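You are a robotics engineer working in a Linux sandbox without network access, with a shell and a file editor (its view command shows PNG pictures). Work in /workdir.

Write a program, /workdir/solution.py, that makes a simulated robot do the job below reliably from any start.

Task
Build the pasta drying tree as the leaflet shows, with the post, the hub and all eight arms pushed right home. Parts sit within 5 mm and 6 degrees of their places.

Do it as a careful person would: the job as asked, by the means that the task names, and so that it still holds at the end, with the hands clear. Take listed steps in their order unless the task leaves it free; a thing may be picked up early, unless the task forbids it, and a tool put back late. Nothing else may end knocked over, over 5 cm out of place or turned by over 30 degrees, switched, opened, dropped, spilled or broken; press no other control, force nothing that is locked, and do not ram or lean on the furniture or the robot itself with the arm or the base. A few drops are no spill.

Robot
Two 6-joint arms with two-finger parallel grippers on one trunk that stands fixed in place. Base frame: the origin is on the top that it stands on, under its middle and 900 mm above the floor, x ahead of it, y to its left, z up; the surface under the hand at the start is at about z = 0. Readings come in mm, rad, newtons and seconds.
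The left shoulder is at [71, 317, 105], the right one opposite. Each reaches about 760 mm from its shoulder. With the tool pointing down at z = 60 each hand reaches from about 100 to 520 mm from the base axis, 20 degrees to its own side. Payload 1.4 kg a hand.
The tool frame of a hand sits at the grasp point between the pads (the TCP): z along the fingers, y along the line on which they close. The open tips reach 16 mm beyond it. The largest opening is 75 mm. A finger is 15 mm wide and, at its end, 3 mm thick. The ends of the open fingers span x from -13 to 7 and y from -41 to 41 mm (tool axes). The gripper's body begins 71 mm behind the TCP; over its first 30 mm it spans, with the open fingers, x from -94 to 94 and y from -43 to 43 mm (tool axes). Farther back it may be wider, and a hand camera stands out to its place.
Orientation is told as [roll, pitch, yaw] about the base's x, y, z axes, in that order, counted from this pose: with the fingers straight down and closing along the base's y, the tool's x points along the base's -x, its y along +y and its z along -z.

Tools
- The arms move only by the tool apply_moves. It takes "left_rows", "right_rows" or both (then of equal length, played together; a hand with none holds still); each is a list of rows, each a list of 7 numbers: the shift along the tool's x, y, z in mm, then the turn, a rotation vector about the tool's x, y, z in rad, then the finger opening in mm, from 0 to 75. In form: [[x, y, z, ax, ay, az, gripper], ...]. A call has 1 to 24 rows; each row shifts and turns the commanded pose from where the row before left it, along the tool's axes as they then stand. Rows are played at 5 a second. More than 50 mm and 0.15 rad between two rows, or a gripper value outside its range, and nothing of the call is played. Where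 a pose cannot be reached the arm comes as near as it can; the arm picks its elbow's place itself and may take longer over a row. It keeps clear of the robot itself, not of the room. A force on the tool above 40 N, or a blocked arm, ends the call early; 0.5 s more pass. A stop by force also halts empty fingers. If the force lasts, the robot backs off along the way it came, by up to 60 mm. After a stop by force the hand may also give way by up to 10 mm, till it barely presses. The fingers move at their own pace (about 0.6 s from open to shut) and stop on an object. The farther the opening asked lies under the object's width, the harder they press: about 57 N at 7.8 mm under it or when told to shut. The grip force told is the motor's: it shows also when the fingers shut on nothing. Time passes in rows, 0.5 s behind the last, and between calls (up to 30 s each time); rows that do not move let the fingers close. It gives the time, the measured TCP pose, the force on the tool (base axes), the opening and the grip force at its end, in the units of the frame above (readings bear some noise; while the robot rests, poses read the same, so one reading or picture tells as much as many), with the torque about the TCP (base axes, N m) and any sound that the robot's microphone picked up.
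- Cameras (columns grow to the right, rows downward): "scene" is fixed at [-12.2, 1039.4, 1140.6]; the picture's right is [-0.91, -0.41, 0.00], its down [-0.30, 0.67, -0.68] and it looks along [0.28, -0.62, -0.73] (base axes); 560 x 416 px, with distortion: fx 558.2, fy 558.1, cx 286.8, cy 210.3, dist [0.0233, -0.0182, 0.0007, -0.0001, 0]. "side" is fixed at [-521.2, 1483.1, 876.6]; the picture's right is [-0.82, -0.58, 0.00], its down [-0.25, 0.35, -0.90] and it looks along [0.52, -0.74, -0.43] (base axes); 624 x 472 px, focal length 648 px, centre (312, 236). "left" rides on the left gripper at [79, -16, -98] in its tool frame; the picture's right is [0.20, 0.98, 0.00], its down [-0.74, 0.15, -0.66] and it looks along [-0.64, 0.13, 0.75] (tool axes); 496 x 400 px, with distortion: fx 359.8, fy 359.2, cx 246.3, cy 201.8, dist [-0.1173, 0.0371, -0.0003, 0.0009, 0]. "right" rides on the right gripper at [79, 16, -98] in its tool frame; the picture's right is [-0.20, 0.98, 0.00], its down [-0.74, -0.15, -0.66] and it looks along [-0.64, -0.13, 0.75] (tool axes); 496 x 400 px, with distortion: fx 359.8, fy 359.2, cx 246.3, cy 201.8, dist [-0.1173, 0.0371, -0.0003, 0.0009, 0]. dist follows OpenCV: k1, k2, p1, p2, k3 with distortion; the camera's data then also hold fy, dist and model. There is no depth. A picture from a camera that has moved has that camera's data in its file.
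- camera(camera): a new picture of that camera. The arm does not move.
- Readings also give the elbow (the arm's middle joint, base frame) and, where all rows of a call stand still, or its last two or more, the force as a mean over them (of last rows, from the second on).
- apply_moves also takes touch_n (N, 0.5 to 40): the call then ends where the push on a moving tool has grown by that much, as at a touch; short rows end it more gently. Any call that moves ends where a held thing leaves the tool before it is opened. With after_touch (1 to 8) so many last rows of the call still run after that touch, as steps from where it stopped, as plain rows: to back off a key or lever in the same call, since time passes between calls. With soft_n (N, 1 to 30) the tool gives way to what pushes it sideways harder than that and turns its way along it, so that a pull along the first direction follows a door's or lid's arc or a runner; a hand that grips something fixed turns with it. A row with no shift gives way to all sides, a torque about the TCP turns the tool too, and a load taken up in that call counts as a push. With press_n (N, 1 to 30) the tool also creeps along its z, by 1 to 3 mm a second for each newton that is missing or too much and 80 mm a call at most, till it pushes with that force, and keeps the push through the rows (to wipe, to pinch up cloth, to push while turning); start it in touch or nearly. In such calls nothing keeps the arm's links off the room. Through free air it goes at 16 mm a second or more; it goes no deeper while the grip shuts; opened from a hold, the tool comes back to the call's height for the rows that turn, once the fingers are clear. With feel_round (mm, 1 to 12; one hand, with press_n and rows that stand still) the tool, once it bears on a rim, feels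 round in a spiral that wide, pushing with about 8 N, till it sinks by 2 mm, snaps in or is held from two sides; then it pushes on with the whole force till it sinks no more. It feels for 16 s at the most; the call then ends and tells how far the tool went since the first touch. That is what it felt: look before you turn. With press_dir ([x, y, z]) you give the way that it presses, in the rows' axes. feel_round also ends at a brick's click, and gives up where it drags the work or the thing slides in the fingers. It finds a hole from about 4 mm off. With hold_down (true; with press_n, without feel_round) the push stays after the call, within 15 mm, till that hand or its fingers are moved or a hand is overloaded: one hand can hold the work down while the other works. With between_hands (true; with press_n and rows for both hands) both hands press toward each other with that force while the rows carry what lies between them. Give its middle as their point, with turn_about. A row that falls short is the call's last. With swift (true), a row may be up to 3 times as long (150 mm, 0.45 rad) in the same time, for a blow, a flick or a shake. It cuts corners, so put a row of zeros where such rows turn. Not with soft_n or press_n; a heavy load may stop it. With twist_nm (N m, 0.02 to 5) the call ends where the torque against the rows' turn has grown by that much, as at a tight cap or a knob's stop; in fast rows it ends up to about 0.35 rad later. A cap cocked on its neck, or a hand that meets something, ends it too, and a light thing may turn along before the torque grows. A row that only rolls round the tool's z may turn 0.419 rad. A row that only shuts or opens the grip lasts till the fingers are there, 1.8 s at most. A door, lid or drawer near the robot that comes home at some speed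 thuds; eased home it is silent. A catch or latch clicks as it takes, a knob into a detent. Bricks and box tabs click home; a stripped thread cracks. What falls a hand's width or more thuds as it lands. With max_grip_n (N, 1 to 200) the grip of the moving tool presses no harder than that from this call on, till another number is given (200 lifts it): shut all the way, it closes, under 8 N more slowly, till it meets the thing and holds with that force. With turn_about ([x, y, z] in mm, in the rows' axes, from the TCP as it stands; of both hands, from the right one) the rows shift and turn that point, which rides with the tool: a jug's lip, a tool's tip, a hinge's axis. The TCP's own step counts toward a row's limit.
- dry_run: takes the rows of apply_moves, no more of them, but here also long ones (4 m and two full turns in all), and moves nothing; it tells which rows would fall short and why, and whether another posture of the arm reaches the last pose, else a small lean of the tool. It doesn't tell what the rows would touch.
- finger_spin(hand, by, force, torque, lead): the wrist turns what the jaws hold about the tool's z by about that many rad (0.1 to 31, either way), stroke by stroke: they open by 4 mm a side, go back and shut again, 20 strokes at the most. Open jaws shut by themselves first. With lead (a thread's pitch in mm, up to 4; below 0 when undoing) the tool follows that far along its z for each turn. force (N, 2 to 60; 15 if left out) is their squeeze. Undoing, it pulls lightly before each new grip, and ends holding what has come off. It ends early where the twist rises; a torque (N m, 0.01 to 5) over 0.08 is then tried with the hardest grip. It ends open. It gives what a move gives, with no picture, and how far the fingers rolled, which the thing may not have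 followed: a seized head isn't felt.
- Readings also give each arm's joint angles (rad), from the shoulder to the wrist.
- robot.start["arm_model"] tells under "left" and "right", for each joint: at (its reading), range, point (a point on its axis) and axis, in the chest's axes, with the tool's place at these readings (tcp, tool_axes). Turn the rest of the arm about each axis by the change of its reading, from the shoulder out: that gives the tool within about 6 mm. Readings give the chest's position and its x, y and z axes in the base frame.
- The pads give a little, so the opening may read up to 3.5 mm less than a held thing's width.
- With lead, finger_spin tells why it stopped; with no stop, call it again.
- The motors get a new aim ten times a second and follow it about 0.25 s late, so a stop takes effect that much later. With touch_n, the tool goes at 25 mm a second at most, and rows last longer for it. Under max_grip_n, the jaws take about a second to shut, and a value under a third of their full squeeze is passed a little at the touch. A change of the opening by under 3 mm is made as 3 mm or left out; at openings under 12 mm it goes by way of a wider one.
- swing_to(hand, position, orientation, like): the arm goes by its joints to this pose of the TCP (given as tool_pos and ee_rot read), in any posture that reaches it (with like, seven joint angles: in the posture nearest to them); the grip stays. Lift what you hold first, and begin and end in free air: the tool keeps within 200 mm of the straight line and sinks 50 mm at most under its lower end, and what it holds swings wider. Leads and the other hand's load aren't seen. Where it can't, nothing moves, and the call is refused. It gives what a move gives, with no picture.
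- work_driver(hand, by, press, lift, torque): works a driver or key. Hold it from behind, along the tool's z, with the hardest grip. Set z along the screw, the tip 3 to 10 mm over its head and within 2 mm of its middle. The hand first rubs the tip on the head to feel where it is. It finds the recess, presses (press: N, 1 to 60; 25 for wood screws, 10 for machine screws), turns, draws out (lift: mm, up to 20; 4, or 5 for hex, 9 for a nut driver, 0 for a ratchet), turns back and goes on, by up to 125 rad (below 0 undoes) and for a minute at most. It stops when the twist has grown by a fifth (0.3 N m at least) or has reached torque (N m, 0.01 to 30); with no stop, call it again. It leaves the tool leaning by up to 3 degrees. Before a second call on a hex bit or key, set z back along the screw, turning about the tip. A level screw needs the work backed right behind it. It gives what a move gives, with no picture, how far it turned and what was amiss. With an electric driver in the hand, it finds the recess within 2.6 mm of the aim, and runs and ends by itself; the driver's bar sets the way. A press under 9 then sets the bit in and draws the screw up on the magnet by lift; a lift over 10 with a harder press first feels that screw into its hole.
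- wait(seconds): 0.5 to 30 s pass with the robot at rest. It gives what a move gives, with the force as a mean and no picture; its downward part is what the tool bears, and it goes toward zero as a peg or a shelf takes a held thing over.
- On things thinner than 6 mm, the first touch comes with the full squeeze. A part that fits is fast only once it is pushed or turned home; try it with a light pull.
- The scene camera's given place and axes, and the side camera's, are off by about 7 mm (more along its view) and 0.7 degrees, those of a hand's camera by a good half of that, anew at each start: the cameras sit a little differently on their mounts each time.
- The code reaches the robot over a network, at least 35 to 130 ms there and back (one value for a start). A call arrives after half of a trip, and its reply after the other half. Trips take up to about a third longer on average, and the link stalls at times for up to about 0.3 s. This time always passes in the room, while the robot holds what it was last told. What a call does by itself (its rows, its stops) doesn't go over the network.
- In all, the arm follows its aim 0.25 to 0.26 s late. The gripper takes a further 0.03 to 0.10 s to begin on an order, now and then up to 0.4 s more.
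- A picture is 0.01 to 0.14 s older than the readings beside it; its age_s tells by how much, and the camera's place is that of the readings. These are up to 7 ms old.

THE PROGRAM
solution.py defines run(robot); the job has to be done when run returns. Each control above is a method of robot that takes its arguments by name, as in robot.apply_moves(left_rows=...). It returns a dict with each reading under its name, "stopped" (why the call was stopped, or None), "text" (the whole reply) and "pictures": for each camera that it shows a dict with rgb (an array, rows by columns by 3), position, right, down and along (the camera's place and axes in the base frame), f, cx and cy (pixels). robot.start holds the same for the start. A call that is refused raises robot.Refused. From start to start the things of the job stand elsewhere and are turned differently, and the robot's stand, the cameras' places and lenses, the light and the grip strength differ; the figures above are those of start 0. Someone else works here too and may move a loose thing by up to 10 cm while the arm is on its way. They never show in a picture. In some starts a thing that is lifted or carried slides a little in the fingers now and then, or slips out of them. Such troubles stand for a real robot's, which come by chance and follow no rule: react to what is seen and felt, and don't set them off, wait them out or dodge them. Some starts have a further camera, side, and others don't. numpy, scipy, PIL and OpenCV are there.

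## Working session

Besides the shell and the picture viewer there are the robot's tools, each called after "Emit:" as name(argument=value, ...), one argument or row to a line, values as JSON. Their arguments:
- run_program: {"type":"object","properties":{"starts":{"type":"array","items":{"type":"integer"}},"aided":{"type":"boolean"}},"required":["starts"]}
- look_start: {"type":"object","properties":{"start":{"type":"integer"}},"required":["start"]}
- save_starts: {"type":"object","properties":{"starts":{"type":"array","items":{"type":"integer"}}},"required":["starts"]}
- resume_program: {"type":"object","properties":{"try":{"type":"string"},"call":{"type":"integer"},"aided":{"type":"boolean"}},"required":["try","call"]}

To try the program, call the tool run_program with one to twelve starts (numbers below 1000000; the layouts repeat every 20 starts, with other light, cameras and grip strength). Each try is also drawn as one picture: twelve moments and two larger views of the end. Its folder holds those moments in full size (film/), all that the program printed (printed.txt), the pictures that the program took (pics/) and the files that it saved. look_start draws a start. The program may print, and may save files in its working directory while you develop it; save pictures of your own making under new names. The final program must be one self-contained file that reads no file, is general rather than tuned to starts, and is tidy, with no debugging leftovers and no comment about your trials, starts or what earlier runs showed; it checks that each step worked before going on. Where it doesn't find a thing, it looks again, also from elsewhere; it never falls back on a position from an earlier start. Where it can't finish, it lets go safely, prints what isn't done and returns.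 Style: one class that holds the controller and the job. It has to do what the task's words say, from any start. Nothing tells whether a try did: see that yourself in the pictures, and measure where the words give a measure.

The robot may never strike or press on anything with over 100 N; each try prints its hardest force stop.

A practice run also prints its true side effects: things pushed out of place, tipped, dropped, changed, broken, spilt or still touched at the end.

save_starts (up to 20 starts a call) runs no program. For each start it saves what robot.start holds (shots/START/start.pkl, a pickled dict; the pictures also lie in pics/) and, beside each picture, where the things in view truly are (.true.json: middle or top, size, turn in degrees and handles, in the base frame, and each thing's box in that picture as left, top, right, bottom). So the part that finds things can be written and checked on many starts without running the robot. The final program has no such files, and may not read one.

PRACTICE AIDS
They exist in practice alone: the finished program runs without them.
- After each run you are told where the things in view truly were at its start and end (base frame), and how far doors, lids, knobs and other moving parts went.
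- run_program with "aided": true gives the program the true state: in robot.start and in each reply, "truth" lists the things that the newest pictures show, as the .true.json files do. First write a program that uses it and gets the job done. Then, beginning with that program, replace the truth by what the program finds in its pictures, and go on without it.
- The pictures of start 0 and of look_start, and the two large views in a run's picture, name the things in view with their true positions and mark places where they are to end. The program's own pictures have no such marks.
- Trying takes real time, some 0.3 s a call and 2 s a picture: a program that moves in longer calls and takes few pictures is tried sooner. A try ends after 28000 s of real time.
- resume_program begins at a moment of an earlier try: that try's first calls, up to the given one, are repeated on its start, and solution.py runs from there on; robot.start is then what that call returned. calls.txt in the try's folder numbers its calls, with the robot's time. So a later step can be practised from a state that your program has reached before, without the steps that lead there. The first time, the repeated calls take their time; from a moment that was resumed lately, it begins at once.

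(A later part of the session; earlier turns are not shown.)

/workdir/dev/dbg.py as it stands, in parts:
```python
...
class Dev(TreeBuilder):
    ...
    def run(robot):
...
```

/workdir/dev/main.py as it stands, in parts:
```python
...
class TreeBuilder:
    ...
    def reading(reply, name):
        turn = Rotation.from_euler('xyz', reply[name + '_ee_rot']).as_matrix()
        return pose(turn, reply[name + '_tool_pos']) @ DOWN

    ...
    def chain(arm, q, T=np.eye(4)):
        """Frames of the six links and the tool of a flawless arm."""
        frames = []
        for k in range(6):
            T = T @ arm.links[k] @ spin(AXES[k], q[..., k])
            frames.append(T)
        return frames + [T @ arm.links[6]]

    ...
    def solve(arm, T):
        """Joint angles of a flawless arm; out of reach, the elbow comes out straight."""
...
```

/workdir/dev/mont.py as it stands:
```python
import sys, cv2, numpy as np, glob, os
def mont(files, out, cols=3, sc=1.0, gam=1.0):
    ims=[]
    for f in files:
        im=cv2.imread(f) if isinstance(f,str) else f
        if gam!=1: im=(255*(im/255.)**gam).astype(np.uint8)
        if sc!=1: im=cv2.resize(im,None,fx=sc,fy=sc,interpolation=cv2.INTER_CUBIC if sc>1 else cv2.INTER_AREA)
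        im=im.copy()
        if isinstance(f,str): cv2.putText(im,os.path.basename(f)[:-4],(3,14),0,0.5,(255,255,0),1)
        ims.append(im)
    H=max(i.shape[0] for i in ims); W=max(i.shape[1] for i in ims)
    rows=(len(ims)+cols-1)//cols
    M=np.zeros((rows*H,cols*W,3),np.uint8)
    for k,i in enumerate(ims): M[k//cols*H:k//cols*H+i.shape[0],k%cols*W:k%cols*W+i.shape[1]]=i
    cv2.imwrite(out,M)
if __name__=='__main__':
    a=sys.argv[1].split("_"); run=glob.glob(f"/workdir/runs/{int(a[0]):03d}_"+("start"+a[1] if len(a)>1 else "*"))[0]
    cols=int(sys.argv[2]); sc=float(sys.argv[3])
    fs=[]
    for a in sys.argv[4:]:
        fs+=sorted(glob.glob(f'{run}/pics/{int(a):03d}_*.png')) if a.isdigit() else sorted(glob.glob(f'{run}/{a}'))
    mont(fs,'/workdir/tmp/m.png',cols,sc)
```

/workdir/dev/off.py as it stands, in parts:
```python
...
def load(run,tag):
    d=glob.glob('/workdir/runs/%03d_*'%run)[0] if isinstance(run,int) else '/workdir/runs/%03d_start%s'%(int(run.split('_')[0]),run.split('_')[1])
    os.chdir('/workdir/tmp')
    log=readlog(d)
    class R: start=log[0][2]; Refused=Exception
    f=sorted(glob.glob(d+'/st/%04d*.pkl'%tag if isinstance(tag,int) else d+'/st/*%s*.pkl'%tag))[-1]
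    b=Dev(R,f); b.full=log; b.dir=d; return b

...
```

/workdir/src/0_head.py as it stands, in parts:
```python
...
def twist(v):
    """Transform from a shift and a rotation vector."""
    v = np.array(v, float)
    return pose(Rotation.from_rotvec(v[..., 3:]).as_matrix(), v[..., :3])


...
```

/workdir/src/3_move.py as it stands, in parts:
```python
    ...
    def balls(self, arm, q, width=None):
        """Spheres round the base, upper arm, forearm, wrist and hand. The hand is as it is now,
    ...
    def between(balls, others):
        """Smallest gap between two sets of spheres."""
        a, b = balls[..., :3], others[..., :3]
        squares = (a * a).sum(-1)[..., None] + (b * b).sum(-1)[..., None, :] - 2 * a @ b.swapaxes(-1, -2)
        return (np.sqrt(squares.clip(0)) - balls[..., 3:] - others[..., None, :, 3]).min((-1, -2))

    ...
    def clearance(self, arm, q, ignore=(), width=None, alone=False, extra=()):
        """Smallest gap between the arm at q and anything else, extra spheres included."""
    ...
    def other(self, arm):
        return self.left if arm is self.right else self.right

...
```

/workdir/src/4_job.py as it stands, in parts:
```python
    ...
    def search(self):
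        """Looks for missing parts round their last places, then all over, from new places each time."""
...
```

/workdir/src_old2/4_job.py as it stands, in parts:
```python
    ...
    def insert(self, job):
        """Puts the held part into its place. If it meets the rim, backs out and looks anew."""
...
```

Emit:
run_program(
  starts=[8,3,22,25,29,30],
  aided=true,
)

```text
start 8: the program ran to its end; ended at 1461 s after 536 calls; force stops 0; side effects: none; picture: runs/029_start8/film.png
truly, at the start (base frame, mm): drying tree post middle [310.0, 120.0, 20.0], turned -90.0 degrees; drying tree hub middle [404.0, 416.0, 38.0], turned 28.0 degrees; drying arm middle [370.0, 494.0, 24.0], turned -90.0 degrees; drying arm middle [370.0, 538.0, 24.0], turned -90.0 degrees; drying arm middle [370.0, 582.0, 24.0], turned -90.0 degrees; drying arm middle [370.0, 626.0, 24.0], turned -90.0 degrees; drying arm middle [370.0, 44.0, 24.0], turned -90.0 degrees; drying arm middle [370.0, 0.0, 24.0], turned -90.0 degrees; drying arm middle [370.0, -44.0, 24.0], turned -90.0 degrees; drying arm middle [370.0, -88.0, 24.0], turned -90.0 degrees; pasta dough piece middle [270.0, -310.0, 8.0], turned 100.0 degrees; salad spinner lid middle [608.0, -170.0, 143.0], turned to -0.0 degrees (shut 0.0, open 100.0); spinner basket middle [610.0, -170.0, 57.0], turned to 0.0 degrees (shut 0.0, open 360.0); salad spinner middle [619.0, -170.0, 70.0], turned -90.0 degrees; salad spinner crank middle [657.0, -170.0, 184.0], turned to 0.0 degrees (shut 0.0, open 360.0); bean cup middle [239.0, 849.0, 35.0], turned 120.0 degrees
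truly, at the end (base frame, mm): drying tree post middle [349.0, 206.0, 144.0], turned -177.0 degrees; drying tree hub middle [349.0, 207.0, 284.0], turned 3.0 degrees; drying arm middle [417.0, 284.0, 277.0], turned -44.0 degrees; drying arm middle [272.0, 275.0, 278.0], turned -138.0 degrees; drying arm middle [347.0, 310.0, 277.0], turned 25.0 degrees; drying arm middle [246.0, 202.0, 277.0], turned -85.0 degrees; drying arm middle [452.0, 208.0, 277.0], turned -93.0 degrees; drying arm middle [357.0, 104.0, 277.0], turned 9.0 degrees; drying arm middle [426.0, 139.0, 277.0], turned -123.0 degrees; drying arm middle [281.0, 128.0, 277.0], turned -48.0 degrees; pasta dough piece middle [270.0, -310.0, 8.0], turned 100.0 degrees; bean cup middle [239.0, 849.0, 35.0], turned 120.0 degrees; green pastry board middle [315.0, 270.0, 12.0], turned -90.0 degrees; drying tree foot middle [349.0, 207.0, 21.0], turned -87.0 degrees
truly, parts that move: salad spinner lid turns from 0 (shut) to 100 (open) degrees: -0 at the start, -0 to -0 on the way, -0 at the end; spinner basket turns from 0 (shut) to 360 (open) degrees: 0 at the start, 0 to 0 on the way, 0 at the end; salad spinner crank turns from 0 (shut) to 360 (open) degrees: 0 at the start, 0 to 0 on the way, 0 at the end
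real 1484 s, cpu 365 s

start 3: the program ran to its end; ended at 336 s after 141 calls; force stops 0; side effects: drier post is still touched; picture: runs/029_start3/film.png
truly, at the start (base frame, mm): drying tree post middle [360.0, 120.0, 20.0], turned -90.0 degrees; drying tree hub middle [387.0, 424.0, 38.0], turned -157.0 degrees; drying arm middle [420.0, 494.0, 24.0], turned -90.0 degrees; drying arm middle [420.0, 538.0, 24.0], turned -90.0 degrees; drying arm middle [420.0, 582.0, 24.0], turned -90.0 degrees; drying arm middle [420.0, 626.0, 24.0], turned -90.0 degrees; drying arm middle [420.0, 44.0, 24.0], turned -90.0 degrees; drying arm middle [420.0, 0.0, 24.0], turned -90.0 degrees; drying arm middle [420.0, -44.0, 24.0], turned -90.0 degrees; drying arm middle [420.0, -88.0, 24.0], turned -90.0 degrees; pasta dough piece middle [320.0, -310.0, 8.0], turned 100.0 degrees; salad spinner lid middle [658.0, -170.0, 143.0], turned to -0.0 degrees (shut 0.0, open 100.0); spinner basket middle [660.0, -170.0, 57.0], turned to 0.0 degrees (shut 0.0, open 360.0); salad spinner middle [669.0, -170.0, 70.0], turned -90.0 degrees; salad spinner crank middle [707.0, -170.0, 184.0], turned to 0.0 degrees (shut 0.0, open 360.0); bean cup middle [289.0, 849.0, 35.0], turned 120.0 degrees
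truly, at the end (base frame, mm): drying tree post middle [390.0, 161.0, 107.0], turned -114.0 degrees; drying tree hub middle [387.0, 424.0, 38.0], turned -157.0 degrees; drying arm middle [420.0, 494.0, 24.0], turned -90.0 degrees; drying arm middle [420.0, 538.0, 24.0], turned -90.0 degrees; drying arm middle [420.0, 582.0, 24.0], turned -90.0 degrees; drying arm middle [420.0, 626.0, 24.0], turned -90.0 degrees; drying arm middle [420.0, 44.0, 24.0], turned -90.0 degrees; drying arm middle [420.0, 0.0, 24.0], turned -90.0 degrees; drying arm middle [420.0, -44.0, 24.0], turned -90.0 degrees; drying arm middle [420.0, -88.0, 24.0], turned -90.0 degrees; drying tree foot middle [325.0, 270.0, 21.0], turned -90.0 degrees; green pastry board middle [365.0, 270.0, 12.0], turned -90.0 degrees; drying tree leaflet middle [640.0, 350.0, 133.0], turned -90.0 degrees; washed lettuce heart middle [688.0, 87.0, 16.0], turned 102.0 degrees; bean cup middle [289.0, 849.0, 35.0], turned 120.0 degrees; washed lettuce heart middle [761.0, 83.0, 18.0], turned 90.0 degrees
truly, parts that move: salad spinner lid turns from 0 (shut) to 100 (open) degrees: -0 at the start, -0 to -0 on the way, -0 at the end; spinner basket turns from 0 (shut) to 360 (open) degrees: 0 at the start, 0 to 0 on the way, 0 at the end; salad spinner crank turns from 0 (shut) to 360 (open) degrees: 0 at the start, 0 to 0 on the way, 0 at the end
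Setback: the move was stopped: stopped in row 7 (right hand): the arm was blocked; the commanded pose is now the measured one.
Setback: the move was stopped: out of reach.
Setback: the move was stopped: out of reach.
Setback: the move was stopped: out of reach.
Setback: the move was stopped: out of reach.
Setback: the move was stopped: out of reach.
Setback: the move was stopped: out of reach.
Setback: the move was stopped: out of reach.
Setback: the move was stopped: out of reach.
Setback: the move was stopped: out of reach.
Setback: the move was stopped: out of reach.
Setback: the move was stopped: out of reach.
Setback: the move was stopped: out of reach.
Setback: the move was stopped: out of reach.
real 319 s, cpu 73 s

start 22: the program ran to its end; ended at 1337 s after 497 calls; force stops 0; side effects: none; picture: runs/029_start22/film.png
truly, at the start (base frame, mm): drying tree post middle [360.0, 70.0, 20.0], turned -90.0 degrees; drying tree hub middle [440.0, 365.0, 38.0], turned -90.0 degrees; drying arm middle [420.0, 444.0, 24.0], turned -90.0 degrees; drying arm middle [420.0, 488.0, 24.0], turned -90.0 degrees; drying arm middle [420.0, 532.0, 24.0], turned -90.0 degrees; drying arm middle [420.0, 576.0, 24.0], turned -90.0 degrees; drying arm middle [420.0, -6.0, 24.0], turned -90.0 degrees; drying arm middle [420.0, -50.0, 24.0], turned -90.0 degrees; drying arm middle [420.0, -94.0, 24.0], turned -90.0 degrees; drying arm middle [420.0, -138.0, 24.0], turned -90.0 degrees; pasta dough piece middle [320.0, -360.0, 8.0], turned 100.0 degrees; salad spinner lid middle [658.0, -220.0, 143.0], turned to -0.0 degrees (shut 0.0, open 100.0); spinner basket middle [660.0, -220.0, 57.0], turned to 0.0 degrees (shut 0.0, open 360.0); salad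 spinner middle [669.0, -220.0, 70.0], turned -90.0 degrees; bean cup middle [289.0, 799.0, 35.0], turned 120.0 degrees; salad spinner crank middle [707.0, -220.0, 184.0], turned to 0.0 degrees (shut 0.0, open 360.0)
truly, at the end (base frame, mm): drying tree post middle [363.0, 195.0, 144.0], turned -95.0 degrees; drying tree hub middle [363.0, 195.0, 284.0], turned -95.0 degrees; drying arm middle [294.0, 272.0, 277.0], turned -145.0 degrees; drying arm middle [260.0, 202.0, 277.0], turned -86.0 degrees; drying arm middle [442.0, 262.0, 278.0], turned -52.0 degrees; drying arm middle [374.0, 298.0, 277.0], turned 17.0 degrees; drying arm middle [355.0, 92.0, 277.0], turned -1.0 degrees; drying arm middle [466.0, 186.0, 277.0], turned 109.0 degrees; drying arm middle [429.0, 116.0, 277.0], turned 44.0 degrees; drying arm middle [285.0, 127.0, 277.0], turned -56.0 degrees; pasta dough piece middle [320.0, -360.0, 8.0], turned 100.0 degrees; bean cup middle [289.0, 799.0, 35.0], turned 120.0 degrees
truly, parts that move: salad spinner lid turns from 0 (shut) to 100 (open) degrees: -0 at the start, -0 to -0 on the way, -0 at the end; spinner basket turns from 0 (shut) to 360 (open) degrees: 0 at the start, 0 to 0 on the way, 0 at the end; salad spinner crank turns from 0 (shut) to 360 (open) degrees: 0 at the start, 0 to 0 on the way, 0 at the end
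Setback: the move was stopped: out of reach.
real 1297 s, cpu 329 s

start 25: the program ran to its end; ended at 3326 s after 948 calls; force stops 0; side effects: none; picture: runs/029_start25/film.png
truly, at the start (base frame, mm): drying tree post middle [360.0, 70.0, 20.0], turned -90.0 degrees; drying tree hub middle [473.0, 323.0, 38.0], turned 41.0 degrees; drying arm middle [420.0, 444.0, 24.0], turned -90.0 degrees; drying arm middle [420.0, 488.0, 24.0], turned -90.0 degrees; drying arm middle [420.0, 532.0, 24.0], turned -90.0 degrees; drying arm middle [420.0, 576.0, 24.0], turned -90.0 degrees; drying arm middle [420.0, -6.0, 24.0], turned -90.0 degrees; drying arm middle [420.0, -50.0, 24.0], turned -90.0 degrees; drying arm middle [420.0, -94.0, 24.0], turned -90.0 degrees; drying arm middle [420.0, -138.0, 24.0], turned -90.0 degrees; pasta dough piece middle [320.0, -360.0, 8.0], turned 100.0 degrees; bean cup middle [289.0, 799.0, 35.0], turned 120.0 degrees; salad spinner lid middle [658.0, -220.0, 143.0], turned to -0.0 degrees (shut 0.0, open 100.0); spinner basket middle [660.0, -220.0, 57.0], turned to 0.0 degrees (shut 0.0, open 360.0); salad spinner middle [669.0, -220.0, 70.0], turned -90.0 degrees; salad spinner crank middle [707.0, -220.0, 184.0], turned to 0.0 degrees (shut 0.0, open 360.0)
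truly, at the end (base frame, mm): drying tree post middle [476.0, 203.0, 144.0], turned -16.0 degrees; drying tree hub middle [476.0, 203.0, 284.0], turned -16.0 degrees; drying arm middle [508.0, 302.0, 277.0], turned 5.0 degrees; drying arm middle [378.0, 234.0, 277.0], turned -109.0 degrees; drying arm middle [364.0, 532.0, 24.0], turned -89.0 degrees; drying arm middle [422.0, 577.0, 24.0], turned -90.0 degrees; drying arm middle [575.0, 174.0, 277.0], turned -110.0 degrees; drying arm middle [452.0, 103.0, 277.0], turned -10.0 degrees; drying arm middle [388.0, 150.0, 277.0], turned -61.0 degrees; drying arm middle [529.0, 115.0, 277.0], turned 35.0 degrees; pasta dough piece middle [320.0, -360.0, 8.0], turned 100.0 degrees; bean cup middle [289.0, 799.0, 35.0], turned 120.0 degrees; green pastry board middle [366.0, 220.0, 12.0], turned -90.0 degrees
truly, parts that move: salad spinner lid turns from 0 (shut) to 100 (open) degrees: -0 at the start, -0 to -0 on the way, -0 at the end; spinner basket turns from 0 (shut) to 360 (open) degrees: 0 at the start, 0 to 0 on the way, 0 at the end; salad spinner crank turns from 0 (shut) to 360 (open) degrees: 0 at the start, 0 to 0 on the way, 0 at the end
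Setback: the move was stopped: out of reach.
Setback: the rod has been moved.
Setback: the rod and its place are not seen well enough.
Setback: the hub has been moved.
Setback: the rod sits badly in the fingers.
Setback: the hub has been moved.
Setback: the hub has been moved.
Setback: the rod and its place are not seen well enough.
Setback: the fingers missed the rod.
Setback: the rod and its place are not seen well enough.
Setback: the rod and its place are not seen well enough.
Setback: the rod and its place are not seen well enough.
Setback: the rod and its place are not seen well enough.
Setback: the rod does not go in.
real 3677 s, cpu 1259 s

start 29: the program ran to its end; ended at 1744 s after 615 calls; force stops 0; side effects: none; picture: runs/029_start29/film.png
truly, at the start (base frame, mm): drying tree post middle [310.0, 120.0, 20.0], turned -90.0 degrees; drying tree hub middle [390.0, 415.0, 38.0], turned -90.0 degrees; drying arm middle [370.0, 494.0, 24.0], turned -90.0 degrees; drying arm middle [370.0, 538.0, 24.0], turned -90.0 degrees; drying arm middle [370.0, 582.0, 24.0], turned -90.0 degrees; drying arm middle [370.0, 626.0, 24.0], turned -90.0 degrees; drying arm middle [370.0, 44.0, 24.0], turned -90.0 degrees; drying arm middle [370.0, 0.0, 24.0], turned -90.0 degrees; drying arm middle [370.0, -44.0, 24.0], turned -90.0 degrees; drying arm middle [370.0, -88.0, 24.0], turned -90.0 degrees; pasta dough piece middle [270.0, -310.0, 8.0], turned 100.0 degrees; salad spinner lid middle [608.0, -170.0, 143.0], turned to -0.0 degrees (shut 0.0, open 100.0); spinner basket middle [610.0, -170.0, 57.0], turned to 0.0 degrees (shut 0.0, open 360.0); salad spinner middle [619.0, -170.0, 70.0], turned -90.0 degrees; salad spinner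 crank middle [657.0, -170.0, 184.0], turned to 0.0 degrees (shut 0.0, open 360.0); drying tree foot middle [275.0, 270.0, 21.0], turned -90.0 degrees
truly, at the end (base frame, mm): drying tree post middle [354.0, 205.0, 144.0], turned 176.0 degrees; drying tree hub middle [353.0, 205.0, 284.0], turned -94.0 degrees; drying arm middle [429.0, 275.0, 277.0], turned -50.0 degrees; drying arm middle [251.0, 215.0, 277.0], turned -93.0 degrees; drying arm middle [286.0, 283.0, 278.0], turned -145.0 degrees; drying arm middle [457.0, 201.0, 277.0], turned -99.0 degrees; drying arm middle [360.0, 307.0, 277.0], turned 20.0 degrees; drying arm middle [346.0, 102.0, 277.0], turned -1.0 degrees; drying arm middle [275.0, 137.0, 277.0], turned -53.0 degrees; drying arm middle [422.0, 128.0, 277.0], turned 45.0 degrees; pasta dough piece middle [270.0, -310.0, 8.0], turned 100.0 degrees; green pastry board middle [315.0, 270.0, 12.0], turned -90.0 degrees; bean cup middle [239.0, 849.0, 35.0], turned 120.0 degrees; drying tree foot middle [353.0, 205.0, 21.0], turned -94.0 degrees
truly, parts that move: salad spinner lid turns from 0 (shut) to 100 (open) degrees: -0 at the start, -0 to -0 on the way, -0 at the end; spinner basket turns from 0 (shut) to 360 (open) degrees: 0 at the start, 0 to 0 on the way, 0 at the end; salad spinner crank turns from 0 (shut) to 360 (open) degrees: 0 at the start, 0 to 0 on the way, 0 at the end; mill hopper turns from 0 (shut) to 90 (open) degrees: 0 at the start, 0 to 0 on the way, 0 at the end
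Setback: the post has been moved.
Setback: the foot has been moved.
Setback: the rod or its place has shifted.
Setback: the rod or its place has shifted.
real 1717 s, cpu 455 s

start 30: the program ran to its end; ended at 1684 s after 597 calls; force stops 0; side effects: none; picture: runs/029_start30/film.png
truly, at the start (base frame, mm): drying tree post middle [360.0, 20.0, 20.0], turned -90.0 degrees; drying tree hub middle [464.0, 318.0, 38.0], turned -102.0 degrees; drying arm middle [420.0, 394.0, 24.0], turned -90.0 degrees; drying arm middle [420.0, 438.0, 24.0], turned -90.0 degrees; drying arm middle [420.0, 482.0, 24.0], turned -90.0 degrees; drying arm middle [420.0, 526.0, 24.0], turned -90.0 degrees; drying arm middle [420.0, -56.0, 24.0], turned -90.0 degrees; drying arm middle [420.0, -100.0, 24.0], turned -90.0 degrees; drying arm middle [420.0, -144.0, 24.0], turned -90.0 degrees; drying arm middle [420.0, -188.0, 24.0], turned -90.0 degrees; green pastry board middle [365.0, 170.0, 12.0], turned -90.0 degrees; drying tree foot middle [325.0, 170.0, 21.0], turned -90.0 degrees; pasta dough piece middle [320.0, -410.0, 8.0], turned 100.0 degrees; drying tree leaflet middle [640.0, 250.0, 133.0], turned -90.0 degrees; salad spinner lid middle [658.0, -270.0, 143.0], turned to -0.0 degrees (shut 0.0, open 100.0); spinner basket middle [660.0, -270.0, 57.0], turned to 0.0 degrees (shut 0.0, open 360.0)
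truly, at the end (base frame, mm): drying tree post middle [362.0, 185.0, 144.0], turned 1.0 degrees; drying tree hub middle [362.0, 185.0, 284.0], turned -90.0 degrees; drying arm middle [363.0, 288.0, 277.0], turned 23.0 degrees; drying arm middle [259.0, 182.0, 277.0], turned -87.0 degrees; drying arm middle [287.0, 256.0, 277.0], turned -141.0 degrees; drying arm middle [434.0, 259.0, 277.0], turned -45.0 degrees; drying arm middle [438.0, 115.0, 277.0], turned -125.0 degrees; drying arm middle [360.0, 82.0, 277.0], turned 2.0 degrees; drying arm middle [290.0, 112.0, 277.0], turned -48.0 degrees; drying arm middle [465.0, 187.0, 277.0], turned 115.0 degrees; pasta dough piece middle [320.0, -410.0, 8.0], turned 100.0 degrees; bean cup middle [289.0, 749.0, 35.0], turned 120.0 degrees
truly, parts that move: salad spinner lid turns from 0 (shut) to 100 (open) degrees: -0 at the start, -0 to -0 on the way, -0 at the end; spinner basket turns from 0 (shut) to 360 (open) degrees: 0 at the start, 0 to 0 on the way, 0 at the end; salad spinner crank turns from 0 (shut) to 360 (open) degrees: 0 at the start, 0 to 0 on the way, 0 at the end
Setback: the move was stopped: stopped in row 5 (left hand): the held thing left the tool; the commanded pose is now the measured one.
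Setback: the move was stopped: out of reach.
Setback: the move was stopped: out of reach.
Setback: the move was stopped: out of reach.
Setback: the move was stopped: out of reach.
Setback: the move was stopped: out of reach.
Setback: the move was stopped: out of reach.
Setback: the move was stopped: out of reach.
real 1719 s, cpu 460 s
```

```bash
cd /workdir; sed -n 1,200p runs/029_start3/out.txt | cut -c1-260 | awk '/== mark/{c++} c<=4' | tail -32; echo; grep -h '   !' runs/029_start{22,25,30}/out.txt | cut -c1-250
```

```text
   ! 95 None {'stops so far': 1}
look 96 l foot:0.9 post:0.7 hub:1.5 rod6:0.5   chi 5/6.4 1.0s
   sight [ 0.84  0.53 -0.1 ] 2 0.79 [-22.77 -42.04  30.12]
   ! 97 None {'stops so far': 1}
look 98 l foot:1.3 post:0.9 hub:1.5   chi 3/4.3 1.0s
   sight [ 0.66  0.62 -0.42] 3 0.77 [-20.64 -37.97  36.08]
   ! 99 None {'stops so far': 1}
look 100 l foot:0.4 post:0.5 hub:0.6 rod6:0.7 rod7:0.7   chi 2/6.9 1.1s
   sight [ 0.47 -0.83 -0.31] 4 0.65 [-20.17 -37.42  37.51]
   ! 101 None {'right hand out of reach, approached as far as the arm can': 'row 9 (row 9: joint 3 at its end (1 is at the shoulder); short by 9.0 mm and 0.0 rad)', 'stops so far': 1}
Setback: the move was stopped: out of reach.
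   ! 102 None {'stops so far': 1}
== mark 102 job t 270.0
   seat room 30.81154047423377
   ! 103 None {'stops so far': 1}
   ! 104 None {'stops so far': 1}
   ! 105 None {'stops so far': 1}
look 106 r post:0.2 rod4:0.9 rod10:0.8   chi 1/5.3 0.9s
   ! 107 None {'stops so far': 1}
look 108 l foot:0.6 post:1.6 hub:0.4 rod6:1.1 rod7:1.2   chi 3/8.1 1.1s
   sight [ 0.9  -0.41 -0.14] 1 0.76 [-19.27 -35.48  39.65]
   ! 109 None {'stops so far': 1}
look 110 l foot:0.5 post:0.9 hub:0.5 rod3:0.5 rod4:0.5 rod10:0.5   chi 4/6.5 1.0s
   sight [ 0.87  0.44 -0.21] 2 0.59 [-18.8  -35.74  39.43]
   ! 111 None {'right hand out of reach, approached as far as the arm can': 'row 9 (row 9: joint 3 at its end (1 is at the shoulder); short by 9.0 mm and 0.0 rad)', 'stops so far': 1}
Setback: the move was stopped: out of reach.
   ! 112 None {'stops so far': 1}
== mark 112 job t 294.2
   ! 113 None {'stops so far': 1}
   ! 114 None {'right hand out of reach, approached as far as the arm can': 'row 5 (row 5: joint 3 at its end (1 is at the shoulder); short by 27.0 mm and 0.052 rad)', 'stops so far': 1}
Setback: the move was stopped: out of reach.
   ! 115 None {'stops so far': 1}

   ! 68 None {'left hand out of reach, approached as far as the arm can': "row 8 (row 8: the arm would meet the robot's body; short by 18.0 mm and 0.087 rad)"}
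   ! 41 None {'right hand out of reach, approached as far as the arm can': 'row 8 (row 8: the arm would meet the other arm; short by 8.0 mm and 0.017 rad)'}
   ! 49 stopped in row 5 (left hand): the held thing left the tool; the commanded pose is now the measured one {'stopped in row 5 (left hand)': 'the held thing left the tool; the commanded pose is now the measured one'}
   ! 276 None {'left hand out of reach, approached as far as the arm can': "row 10 (row 10: the arm would meet the robot's body; short by 20.0 mm and 0.07 rad)"}
   ! 278 None {'left hand out of reach, approached as far as the arm can': "row 1 (row 1: the arm would meet the robot's body; short by 24.0 mm and 0.122 rad)"}
   ! 280 None {'left hand out of reach, approached as far as the arm can': "row 1 (row 1: the arm would meet the robot's body; short by 20.0 mm and 0.122 rad)"}
   ! 282 None {'left hand out of reach, approached as far as the arm can': "row 1 (row 1: the arm would meet the robot's body; short by 26.0 mm and 0.087 rad)"}
   ! 284 None {'left hand out of reach, approached as far as the arm can': "row 1 (row 1: the arm would meet the robot's body; short by 25.0 mm and 0.122 rad)"}
   ! 286 None {'left hand out of reach, approached as far as the arm can': "row 1 (row 1: the arm would meet the robot's body; short by 28.0 mm and 0.122 rad)"}
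   ! 288 None {'left hand out of reach, approached as far as the arm can': "row 1 (row 1: the arm would meet the robot's body; short by 26.0 mm and 0.122 rad)"}
```

```bash
cd /workdir; grep -n 'TRUE\|^Setback\|^job\|LOST\|ABSENT' runs/029_start25/out.txt | cut -c1-170 | head -60
```

```text
5:look 14 r foot:42.1 post:44.3 hub:66.6 rod4:51.0 rod5:45.1 LOST ['rod3', 'rod6']  chi 22674/-98.4 7.5s
11:job post 1 [350.47  63.98  17.47] place 0 left [  6.5   0.  -30. ] [-0.79  0.   -0.61] 0.79 17.2
13:look 33 l post:1.7 rod3:2.2 rod6:2.4 LOST ['foot']  chi 8/6.1 2.0s
16:Setback: the move was stopped: out of reach.
35:   TRUE new place drying tree foot [358.0, 194.0, 21.0] -89.0 0
44:job hub 2 [462.27 327.53   9.07] place 1 left [ 0.  0. 53.] [ 0.82  0.   -0.57] -0.82 26.9
57:look 117 r hub:14.1  ABSENT ['post'] chi 46/6.0 2.3s
70:look 145 r hub:1.3  ABSENT ['post'] chi 2/3.9 1.9s
91:look 186 r hub:3.9  ABSENT ['post'] chi 18/3.4 2.4s
110:job rod 3 [412.33  -1.74  22.22] place 2 left [  5.   0. -12.] [-0.97  0.    0.26] -0.97 17.0
136:job rod 6 [411.13 -46.73  22.12] place 8 right [ 5.  0. 36.] [-0.71  0.   -0.71] 0.71 22.0
141:look 264 r foot:4.8 post:5.4 rod3:3.1 rod4:4.6 rod5:4.4 rod6:0.6 rod9:4.8 LOST ['rod10']  chi 126117/-48737097449.5 7.5s
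156:look 290 r hub:2.0 rod3:2.2 rod6:1.4  ABSENT ['post'] chi 8496/6.4 3.4s
161:job rod 4 [405.29 536.72   9.79] place 6 left [  5.   0. -12.] [-0.71  0.   -0.71] 0.71 12.9
162:look 298 l rod4:1.2 rod5:8.8 rod10:1.5 LOST ['rod9']  chi 5011/-48.7 4.9s
163:look 300 l rod10:0.6 LOST ['rod4', 'rod5']  chi 3/1.3 4.1s
164:Setback: the rod has been moved.
167:job rod 9 [408.18 485.89  19.84] place 6 left [  5.   0. -12.] [-0.71  0.   -0.71] 0.71 18.2
173:look 323 r hub:2.3 rod9:0.7  ABSENT ['post'] chi 20/6.6 3.2s
175:look 325 r hub:3.8 rod6:3.8 rod9:4.2  ABSENT ['post'] chi 40/5.9 3.1s
177:look 329 r hub:2.7 rod6:2.2 rod9:2.6  ABSENT ['post'] chi 238/-77.2 5.2s
191:job rod 10 [406.03 442.4   20.86] place 4 left [ 5.  0. 12.] [-0.87  0.   -0.5 ] 0.87 18.2
197:look 364 r foot:8.0 hub:11.3 rod3:11.7 rod4:17.7 rod5:16.5 rod6:10.0 rod9:11.8  ABSENT ['rod10'] chi 3965/-68.6 6.0s
215:look 397 l foot:1.9 post:1.4 hub:1.3 rod10:1.6  ABSENT ['rod3'] chi 8923/7.9 4.5s
219:job rod 8 [408.54 -91.42  22.54] place 7 right [ 5.  0. 24.] [-0.71  0.   -0.71] 0.71 20.3
248:job again rod 7 left 30.24305029185139
252:look 458 r foot:4.6 post:3.7 hub:3.2 rod5:7.2 rod6:2.2 rod8:1.6 rod9:3.1  ABSENT ['rod10'] chi 19/9.4 5.8s
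254:look 460 r hub:2.5 rod3:2.4 rod6:2.4 rod8:2.6 rod9:2.5  ABSENT ['post'] chi 236/-50.2 5.6s
261:look 470 r hub:3.6 rod3:3.6 rod6:3.7 rod8:3.9 rod9:3.8  ABSENT ['post'] chi 21874429/7.5 3.8s
266:job rod 7 [ 405.68 -135.43   22.81] place 9 right [ 5.  0. 36.] [-0.87  0.   -0.5 ] 0.87 16.5
290:job rod 5 [410.14 531.34  21.45] place 5 left [  5.   0. -12.] [-0.71  0.   -0.71] 0.71 18.8
292:look 523 l rod5:1.1 LOST ['rod4']  chi 4/2.5 1.7s
295:look 530 l rod5:0.3 rod8:6.8 rod9:9.6  ABSENT ['post', 'hub', 'rod6', 'rod10'] chi 4851/-3876.8 12.5s
296:   TRUE new place drying tree foot [349.0, 119.0, 21.0] -75.0 0
297:look 533 r rod5:0.7  ABSENT ['hub', 'rod8', 'rod9', 'rod10'] chi 1/2.3 11.5s
299:look 536 r rod5:3.0  ABSENT ['post', 'hub', 'rod9', 'rod10'] chi 8/2.4 11.5s
300:   TRUE new place drying tree foot [471.0, 205.0, 21.0] -114.0 0
302:look 538 r rod5:0.9  ABSENT ['post', 'hub', 'rod8', 'rod9'] chi 543/-683.5 12.6s
304:look 542 r rod5:1.3 rod6:16.6  ABSENT ['foot', 'hub', 'rod7', 'rod8', 'rod9', 'rod10'] chi 2649/-5140.1 19.6s
306:look 545 r   ABSENT ['hub', 'rod6', 'rod8', 'rod10'] chi 1/1.9 14.5s
308:look 547 r rod5:1.2 rod9:14.5  ABSENT ['post', 'hub', 'rod10'] chi 14/-229.7 12.8s
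310:Setback: the rod and its place are not seen well enough.
313:look 552 l rod5:1.8 rod10:11.5  ABSENT ['post', 'hub', 'rod6', 'rod8', 'rod9'] chi 31/7.1 14.7s
314:look 555 r   ABSENT ['hub', 'rod3', 'rod8'] chi 0/0.0 9.8s
316:look 557 r rod5:1.6  ABSENT ['foot', 'hub', 'rod7', 'rod8', 'rod9', 'rod10'] chi 17/3.1 17.4s
318:look 560 r   ABSENT ['post', 'hub', 'rod3', 'rod5', 'rod7', 'rod8', 'rod9'] chi 0/0.0 13.0s
320:look 562 r rod5:0.8  ABSENT ['foot', 'post', 'hub', 'rod9', 'rod10'] chi 1/2.7 13.7s
322:look 564 r rod5:1.0 rod10:20.7  ABSENT ['post', 'rod9'] chi 46661/-4510.3 10.8s
323:Setback: the hub has been moved.
328:   TRUE new place drying arm [361.0, 533.0, 24.0] -90.0 90
329:Setback: the rod sits badly in the fingers.
332:job rod 5 [349.05 534.04  22.12] place 3 left [ 5.  0. 24.] [-0.97  0.    0.26] -0.97 16.3
337:look 594 l rod4:0.8  ABSENT ['rod5'] chi 0/2.3 1.3s
338:look 597 r   ABSENT ['hub', 'rod8', 'rod9'] chi 0/0.0 11.0s
340:look 599 r rod9:15.6  ABSENT ['rod5', 'rod6', 'rod10'] chi 22/3.4 12.5s
342:look 602 r rod5:5.6 rod10:13.1  ABSENT ['rod3'] chi 2299/-700.4 9.2s
343:Setback: the hub has been moved.
347:look 612 r rod5:3.2 rod6:45.5 rod8:44.8 rod10:28.7  ABSENT ['hub', 'rod9'] chi 1256/-137.2 9.8s
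348:Setback: the hub has been moved.
352:look 622 r rod5:1.1 rod8:21.8 rod10:12.1  ABSENT ['hub', 'rod9'] chi 42/9.4 8.7s
```

```bash
cd /workdir; head -12 runs/029_start25/out.txt | cut -c1-200; echo; grep -v "stops so far': 1}$" runs/029_start3/out.txt | cut -c1-200 | sed -n 8,24p; grep -n -B3 -A3 'blocked' runs/029_start3/out.txt | cut -c1-250 | head -12; python dev/mont.py 29_25 3 0.8 'ov/00[01]*.jpg'
```

```text
look 4 l rod3:new rod4:new rod5:new rod6:new   chi 0/3.2 2.7s
look 6 l hub:new rod5:6.1 rod6:5.4   chi 3/9.5 3.3s
look 8 l foot:new hub:3.0   chi 3/7.7 2.4s
look 11 l foot:2.7 post:new hub:3.1   chi 3/6.3 1.9s
look 14 r foot:42.1 post:44.3 hub:66.6 rod4:51.0 rod5:45.1 LOST ['rod3', 'rod6']  chi 22674/-98.4 7.5s
look 16 r foot:6.7 post:5.8 hub:8.2   chi 29/7.9 1.2s
look 18 r post:14.6 rod3:new rod6:new   chi 4073/-423.0 2.0s
look 20 r rod6:8.4 rod7:new rod8:new   chi 3/4.2 1.5s
look 25 l foot:0.7 hub:16.7 rod4:1.3 rod5:1.5 rod9:new rod10:new   chi 1629/-6.6 2.2s
== mark 27 job t 86.8
job post 1 [350.47  63.98  17.47] place 0 left [  6.5   0.  -30. ] [-0.79  0.   -0.61] 0.79 17.2
look 31 l foot:2.4 post:6.1 hub:3.6 rod3:5.7 rod6:10.2   chi 63/13.5 0.7s

look 21 r rod9:new   chi 0/0.3 0.9s
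look 24 l rod3:2.7 rod4:2.5 rod5:6.0   chi 4/7.4 1.1s
look 26 l foot:1.7 hub:1.0 rod3:0.4 rod4:0.4 rod5:0.4 rod10:new   chi 5/8.9 1.3s
== mark 27 job t 80.8
job post 1 [355.98 123.68  20.71] place 0 right [ 6.5  0.  30. ] [-0.87  0.   -0.5 ] -0.87 18.6
look 31 r foot:3.3 post:2.5 rod6:2.2 rod7:2.1   chi 3/9.2 0.9s
look 33 r foot:1.1 post:1.1 rod6:1.2   chi 3/5.9 0.8s
look 38 r foot:1.9 post:1.4 rod6:1.4 rod7:1.3   chi 10/9.1 0.9s
   seat room 38.615345174144714
look 40 r post:0.4 rod4:6.2 rod10:5.6   chi 7/7.3 0.7s
look 42 l foot:3.4 post:2.4 hub:3.8 rod6:4.7 rod7:4.8 rod8:4.2 rod9:7.0 rod10:3.7   chi 12/15.3 1.1s
   sight [ 0.93  0.05 -0.36] 1 1.58 [-21.51 -38.01  34.64]
look 44 l foot:1.3 post:1.1 hub:1.6 rod6:1.3 rod7:1.2   chi 8/9.0 1.0s
   sight [ 0.58 -0.74 -0.33] 2 0.62 [-22.16 -38.2   34.08]
look 46 l foot:3.0 post:1.4 hub:4.3   chi 7/6.3 1.0s
   sight [ 0.87  0.49 -0.08] 3 0.56 [-22.15 -38.17  33.76]
look 51 l foot:0.1 post:0.8 hub:0.1   chi 2/5.8 1.0s
43-   sight [ 0.61 -0.61 -0.51] 5 0.97 [-23.03 -45.95  29.96]
44-look 79 l foot:1.2 post:1.2 hub:1.6 rod6:1.4   chi 5/6.3 1.1s
45-   sight [ 0.42 -0.9  -0.14] 6 0.9 [-23.28 -46.15  29.26]
46:   ! 87 stopped in row 7 (right hand): the arm was blocked; the commanded pose is now the measured one {'stops so far': 1, 'stopped in row 7 (right hand)': 'the arm was blocked; the commanded pose is now the measured one'}
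47:Setback: the move was stopped: stopped in row 7 (right hand): the arm was blocked; the commanded pose is now the measured one.
48-   ! 88 None {'stops so far': 1}
49-== mark 88 job t 233.5
50-   seat room 30.801730316697167
```

View /workdir/tmp/m.png

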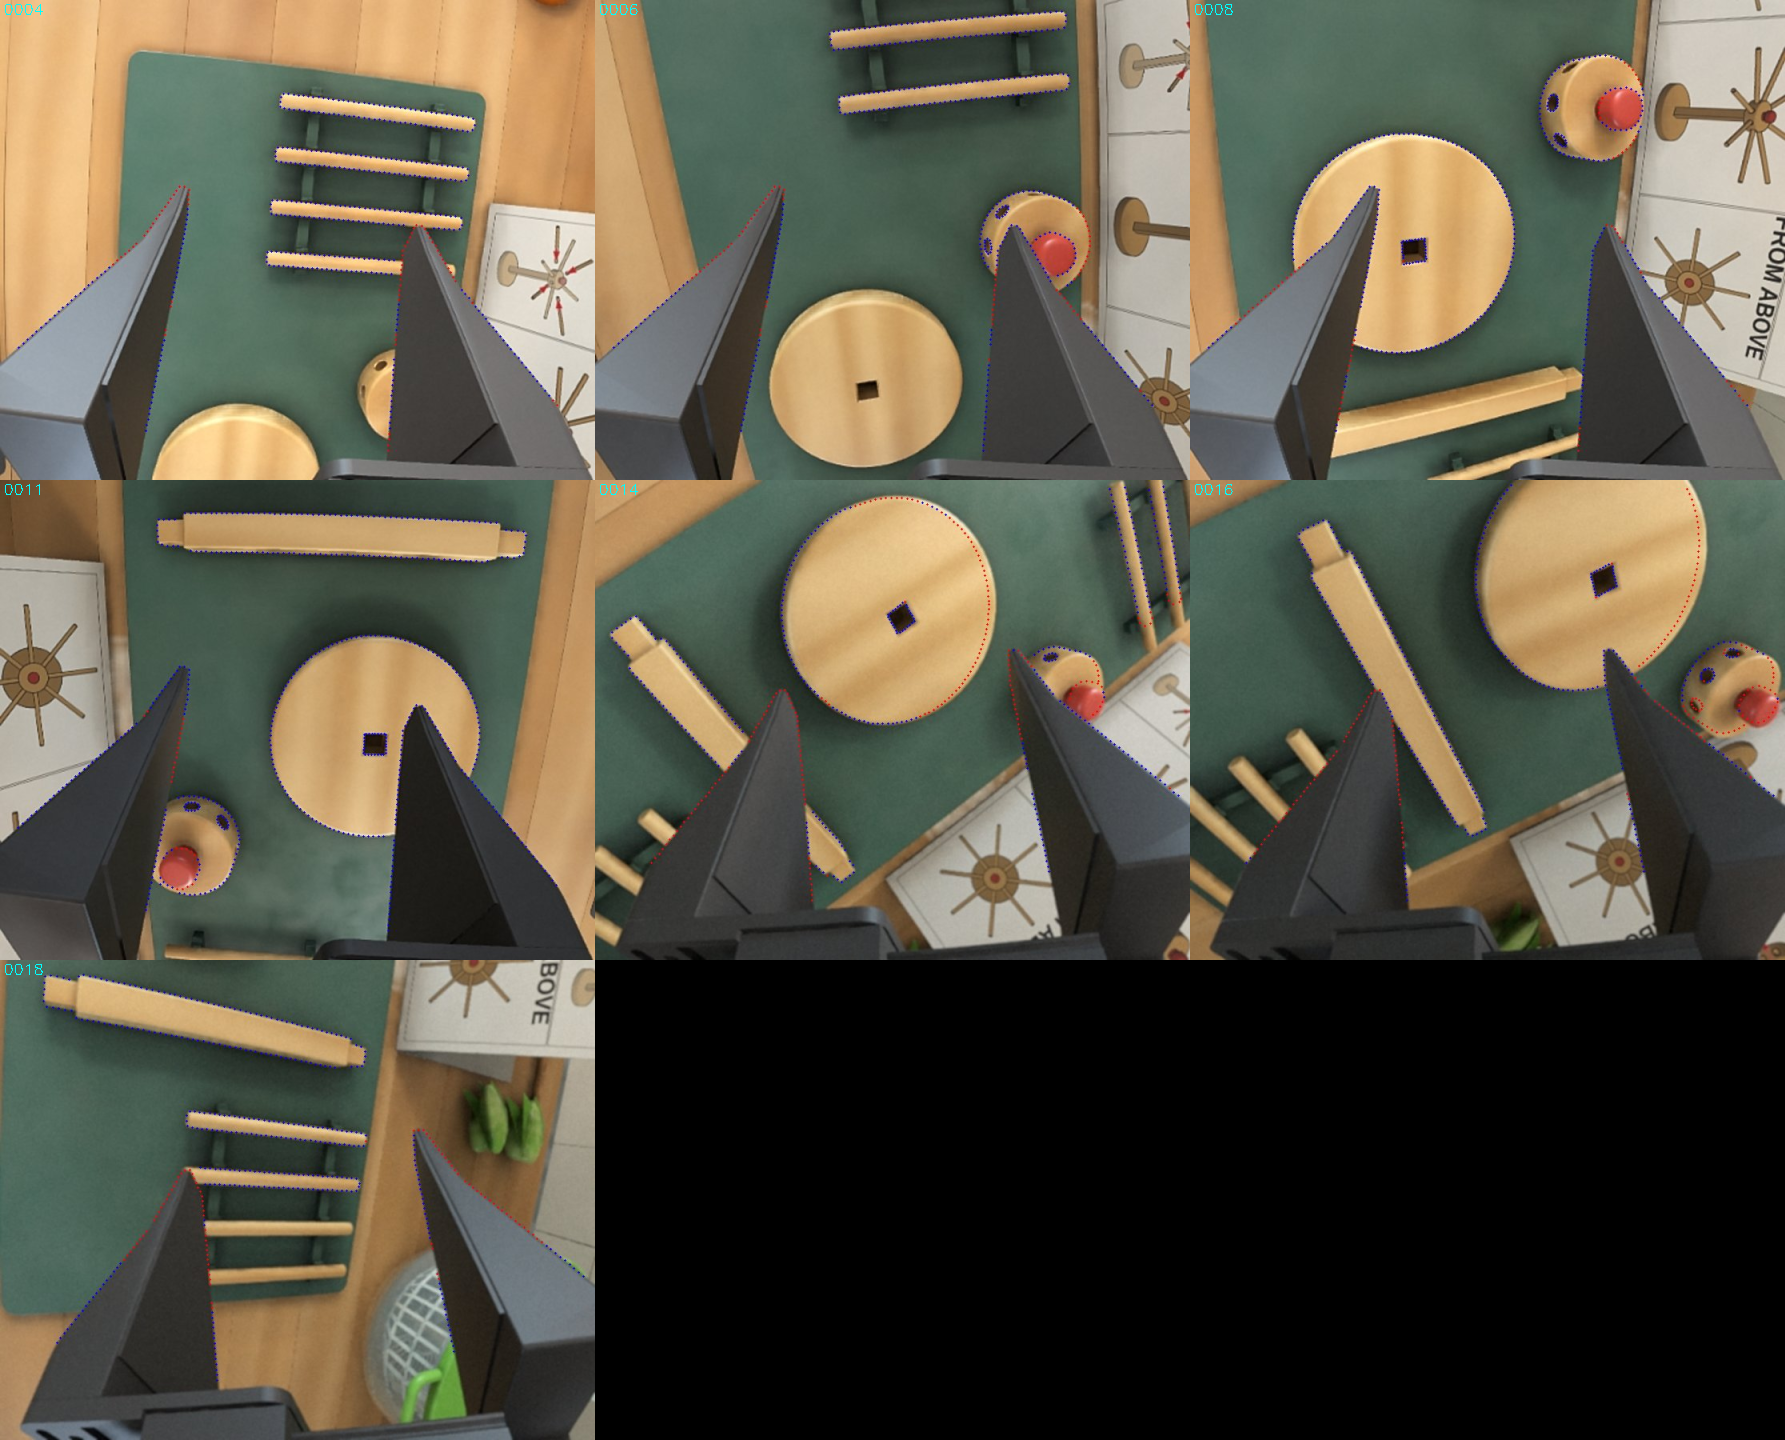

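```bash
cd /workdir; python - <<'E'
import sys; sys.path.insert(0,'/workdir/dev')
from off import *
b=load('29_3',37); a=b.right
T=b.chain(a,a.sent)[6]
print('limits',np.degrees(a.limits))
for n in range(38,41):
    name,kw,r=b.full[n]
    if 'right_rows' not in kw: continue
    for i,row in enumerate(kw['right_rows']):
        T=T@twist(row[:6]); q=b.solve(a,T)
        if i%3==0: print(n,i+1,np.degrees(q),T[:3,3])
    print('cmd',np.degrees(q),T[:3,3]); print('read',np.degrees(b.solve(a,b.reading(r,'right'))),r['right_tool_pos'],np.degrees(r['right_joint angles']),r['right_contact_force'])
print(b.full[0][2]['arm_model']['right']['at'],np.degrees(b.full[0][2]['arm_model']['right']['range']))
E
```

```text
limits [[-147.99 -178.      8.    -74.23  -88.   -118.  ]
 [ 173.01   28.    161.24  101.77   88.    118.  ]]
39 1 [  71.6   -53.19   55.83   69.03  -25.39 -107.67] [323.94 147.16 113.08]
39 4 [ 69.49 -54.94  47.47  67.37 -19.37 -97.47] [337.82 167.45 169.45]
39 7 [ 67.55 -54.16  39.5   66.4  -11.9  -84.39] [343.81 184.53 201.44]
39 10 [ 65.83 -50.5   32.08  66.22  -2.88 -68.21] [340.41 204.42 201.18]
39 13 [ 64.06 -46.73  24.42  66.03   6.42 -51.51] [332.76 224.6  205.18]
39 16 [ 62.22 -42.82  16.49  65.84  16.06 -34.2 ] [321.15 243.11 215.17]
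39 19 [ 60.31 -38.74   8.23  65.64  26.1  -16.18] [306.35 257.11 232.19]
cmd [ 60.31 -38.74   8.23  65.64  26.1  -16.18] [306.35 257.11 232.19]
read [ 60.48 -39.42   9.77  64.76  25.52 -16.47] [306.5, 257.5, 231.0] [ 60.5   51.11   0.    22.4   51.68  64.52 -16.5 ] [-1.7, -2.1, -2.4]
[0.00454, 0.43389, 0.0, 1.27112, 1.431, 1.56469, 0.00768] [[-148.  173.]
 [ -88.  118.]
 [   0.    0.]
 [   2.  175.]
 [ -88.   88.]
 [   2.  178.]
 [-118.  118.]]
```

```bash
cd /workdir; cat > dev/an5.py <<'E'
import sys; sys.path.insert(0,'/workdir/dev')
from off import *
import re
def ck(run,n):
    d='/workdir/runs/%03d_start%s'%(int(run.split('_')[0]),run.split('_')[1])
    return max(k for k in (int(os.path.basename(f)[:4]) for f in glob.glob(d+'/st/*.pkl')) if k<n)
def show(run,N):
    n0=ck(run,N); b=load(run,n0); T={a.name:b.chain(a,a.sent)[6] for a in b.arms}
    for n in range(n0+1,N+1):
        name,kw,r=b.full[n]
        for a in b.arms:
            rows=kw.get(a.name+'_rows',[])
            msg=[v for k,v in r.items() if 'out of reach' in k]; at=int(re.search(r'row (\d+)',msg[0])[1]) if msg else -9
            for i,row in enumerate(rows):
                T[a.name]=T[a.name]@twist(row[:6]); q=b.solve(a,T[a.name])
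                if n==N and at-2<=i+1<=at+1:
                    base,upper,fore,wrist,hand=b.balls(a,q); o=b.other(a); ob=b.balls(o,b.solve(o,b.reading(r,o.name)))
                    print(run,n,i+1,'*' if i+1==at else ' ',np.degrees(q).round(),T[a.name][:3,3].round(),'clr %.0f'%b.clearance(a,q),'h-base %.0f h-upper %.0f w-base %.0f h-fore %.0f'%(b.between(hand,base),b.between(hand,upper),b.between(wrist,base),b.between(hand,fore)),'other %.0f'%b.between(np.vstack([upper,fore,wrist,hand]),np.vstack(ob)),'mast %.0f'%min((np.hypot((x[:,0]-20).clip(0),x[:,1])-50-x[:,3]).min() for x in (upper,fore,wrist,hand)),'elbow',b.chain(a,q)[2][:3,3].round(),'w',r[a.name+'_gripper_width'])
            if n==N and rows: print('     ',msg,'read',np.degrees(b.solve(a,b.reading(r,a.name))).round())
if __name__=='__main__':
    for x in sys.argv[1:]: show(*(lambda r,n:(r,int(n)))(*x.split(':')))
E
python dev/an5.py 29_22:68 29_25:41 29_30:276 24_8:275; grep -n -i "body\|mast\|trunk" start0/pics/000_left.json | head
```

```text
29_22 68 6   [ -67. -120.  137.   44.   49.  -42.] [236. 158.  63.] clr 29 h-base 77 h-upper 105 w-base 95 h-fore 1 other 244 mast 67 elbow [ 17. 403. 334.] w 74.9
29_22 68 7   [ -71. -117.  135.   54.   51.  -48.] [220. 170.  61.] clr 31 h-base 61 h-upper 96 w-base 93 h-fore 1 other 237 mast 51 elbow [ 28. 395. 340.] w 74.9
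29_22 68 8 * [ -72. -116.  135.   60.   51.  -49.] [210. 190.  53.] clr 29 h-base 41 h-upper 83 w-base 85 h-fore 1 other 244 mast 51 elbow [ 30. 390. 343.] w 74.9
29_22 68 9   [ -72. -116.  135.   60.   51.  -49.] [210. 190.  53.] clr 29 h-base 41 h-upper 83 w-base 85 h-fore 1 other 244 mast 51 elbow [ 30. 390. 343.] w 74.9
      ["row 8 (row 8: the arm would meet the robot's body; short by 18.0 mm and 0.087 rad)"] read [ -71. -116.  134.   56.   51.  -48.]
29_25 41 6   [  57. -101.  108.   38.   10.   84.] [207.  57. 171.] clr 20 h-base 237 h-upper 206 w-base 234 h-fore -4 other 29 mast 26 elbow [  42. -327.  364.] w 75.1
29_25 41 7   [ 63. -99. 106.  36.   2.  83.] [200.  78. 166.] clr 16 h-base 248 h-upper 211 w-base 241 h-fore -5 other 26 mast 18 elbow [  50. -318.  366.] w 75.1
29_25 41 8 * [ 67. -97. 104.  33.  -1.  83.] [187. 101. 173.] clr 15 h-base 259 h-upper 217 w-base 249 h-fore -5 other 28 mast 15 elbow [  55. -310.  367.] w 75.1
29_25 41 9   [ 71. -95. 102.  30.  -4.  84.] [172. 123. 181.] clr 17 h-base 269 h-upper 222 w-base 256 h-fore -5 other 37 mast 17 elbow [  59. -302.  368.] w 75.1
      ['row 8 (row 8: the arm would meet the other arm; short by 8.0 mm and 0.017 rad)'] read [ 66. -97. 105.  34.   0.  83.]
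29_30 276 8   [ -55. -129.  145.   22.   22.  -21.] [245. 117.  64.] clr 16 h-base 75 h-upper 95 w-base 77 h-fore -3 other 128 mast 120 elbow [-23. 419. 311.] w 74.8
29_30 276 9   [ -53. -133.  146.   29.   22.  -23.] [237. 141.  55.] clr 14 h-base 55 h-upper 84 w-base 67 h-fore -3 other 139 mast 128 elbow [-35. 428. 299.] w 74.8
29_30 276 10 * [ -52. -137.  147.   36.   23.  -25.] [228. 165.  45.] clr 16 h-base 37 h-upper 73 w-base 57 h-fore -3 other 150 mast 135 elbow [-47. 436. 285.] w 74.8
29_30 276 11   [ -48. -139.  147.   39.   23.  -26.] [228. 185.  40.] clr 17 h-base 29 h-upper 67 w-base 50 h-fore -3 other 155 mast 148 elbow [-60. 432. 279.] w 74.8
      ["row 10 (row 10: the arm would meet the robot's body; short by 20.0 mm and 0.07 rad)"] read [ -52. -135.  147.   31.   22.  -22.]
24_8 275 3   [ -67. -166.  145.   50.   38.  -35.] [204. 171. 117.] clr 30 h-base 42 h-upper 68 w-base 48 h-fore -1 other 164 mast 120 elbow [-32. 517. 170.] w 74.9
24_8 275 4   [ -55. -167.  148.   45.   25.  -22.] [214. 173. 111.] clr 19 h-base 31 h-upper 64 w-base 44 h-fore -3 other 166 mast 129 elbow [-75. 496. 163.] w 74.9
24_8 275 5 * [ -45. -169.  150.   40.   14.  -11.] [226. 176. 111.] clr 14 h-base 26 h-upper 61 w-base 41 h-fore -4 other 161 mast 139 elbow [-108.  470.  157.] w 74.9
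24_8 275 6   [ -37. -169.  151.   37.    6.   -1.] [238. 184. 112.] clr 13 h-base 25 h-upper 59 w-base 37 h-fore -5 other 154 mast 153 elbow [-130.  446.  153.] w 74.9
      ["row 5 (row 5: the arm would meet the robot's body; short by 5.0 mm and 0.052 rad)"] read [ -50. -168.  149.   44.   19.  -16.]
```

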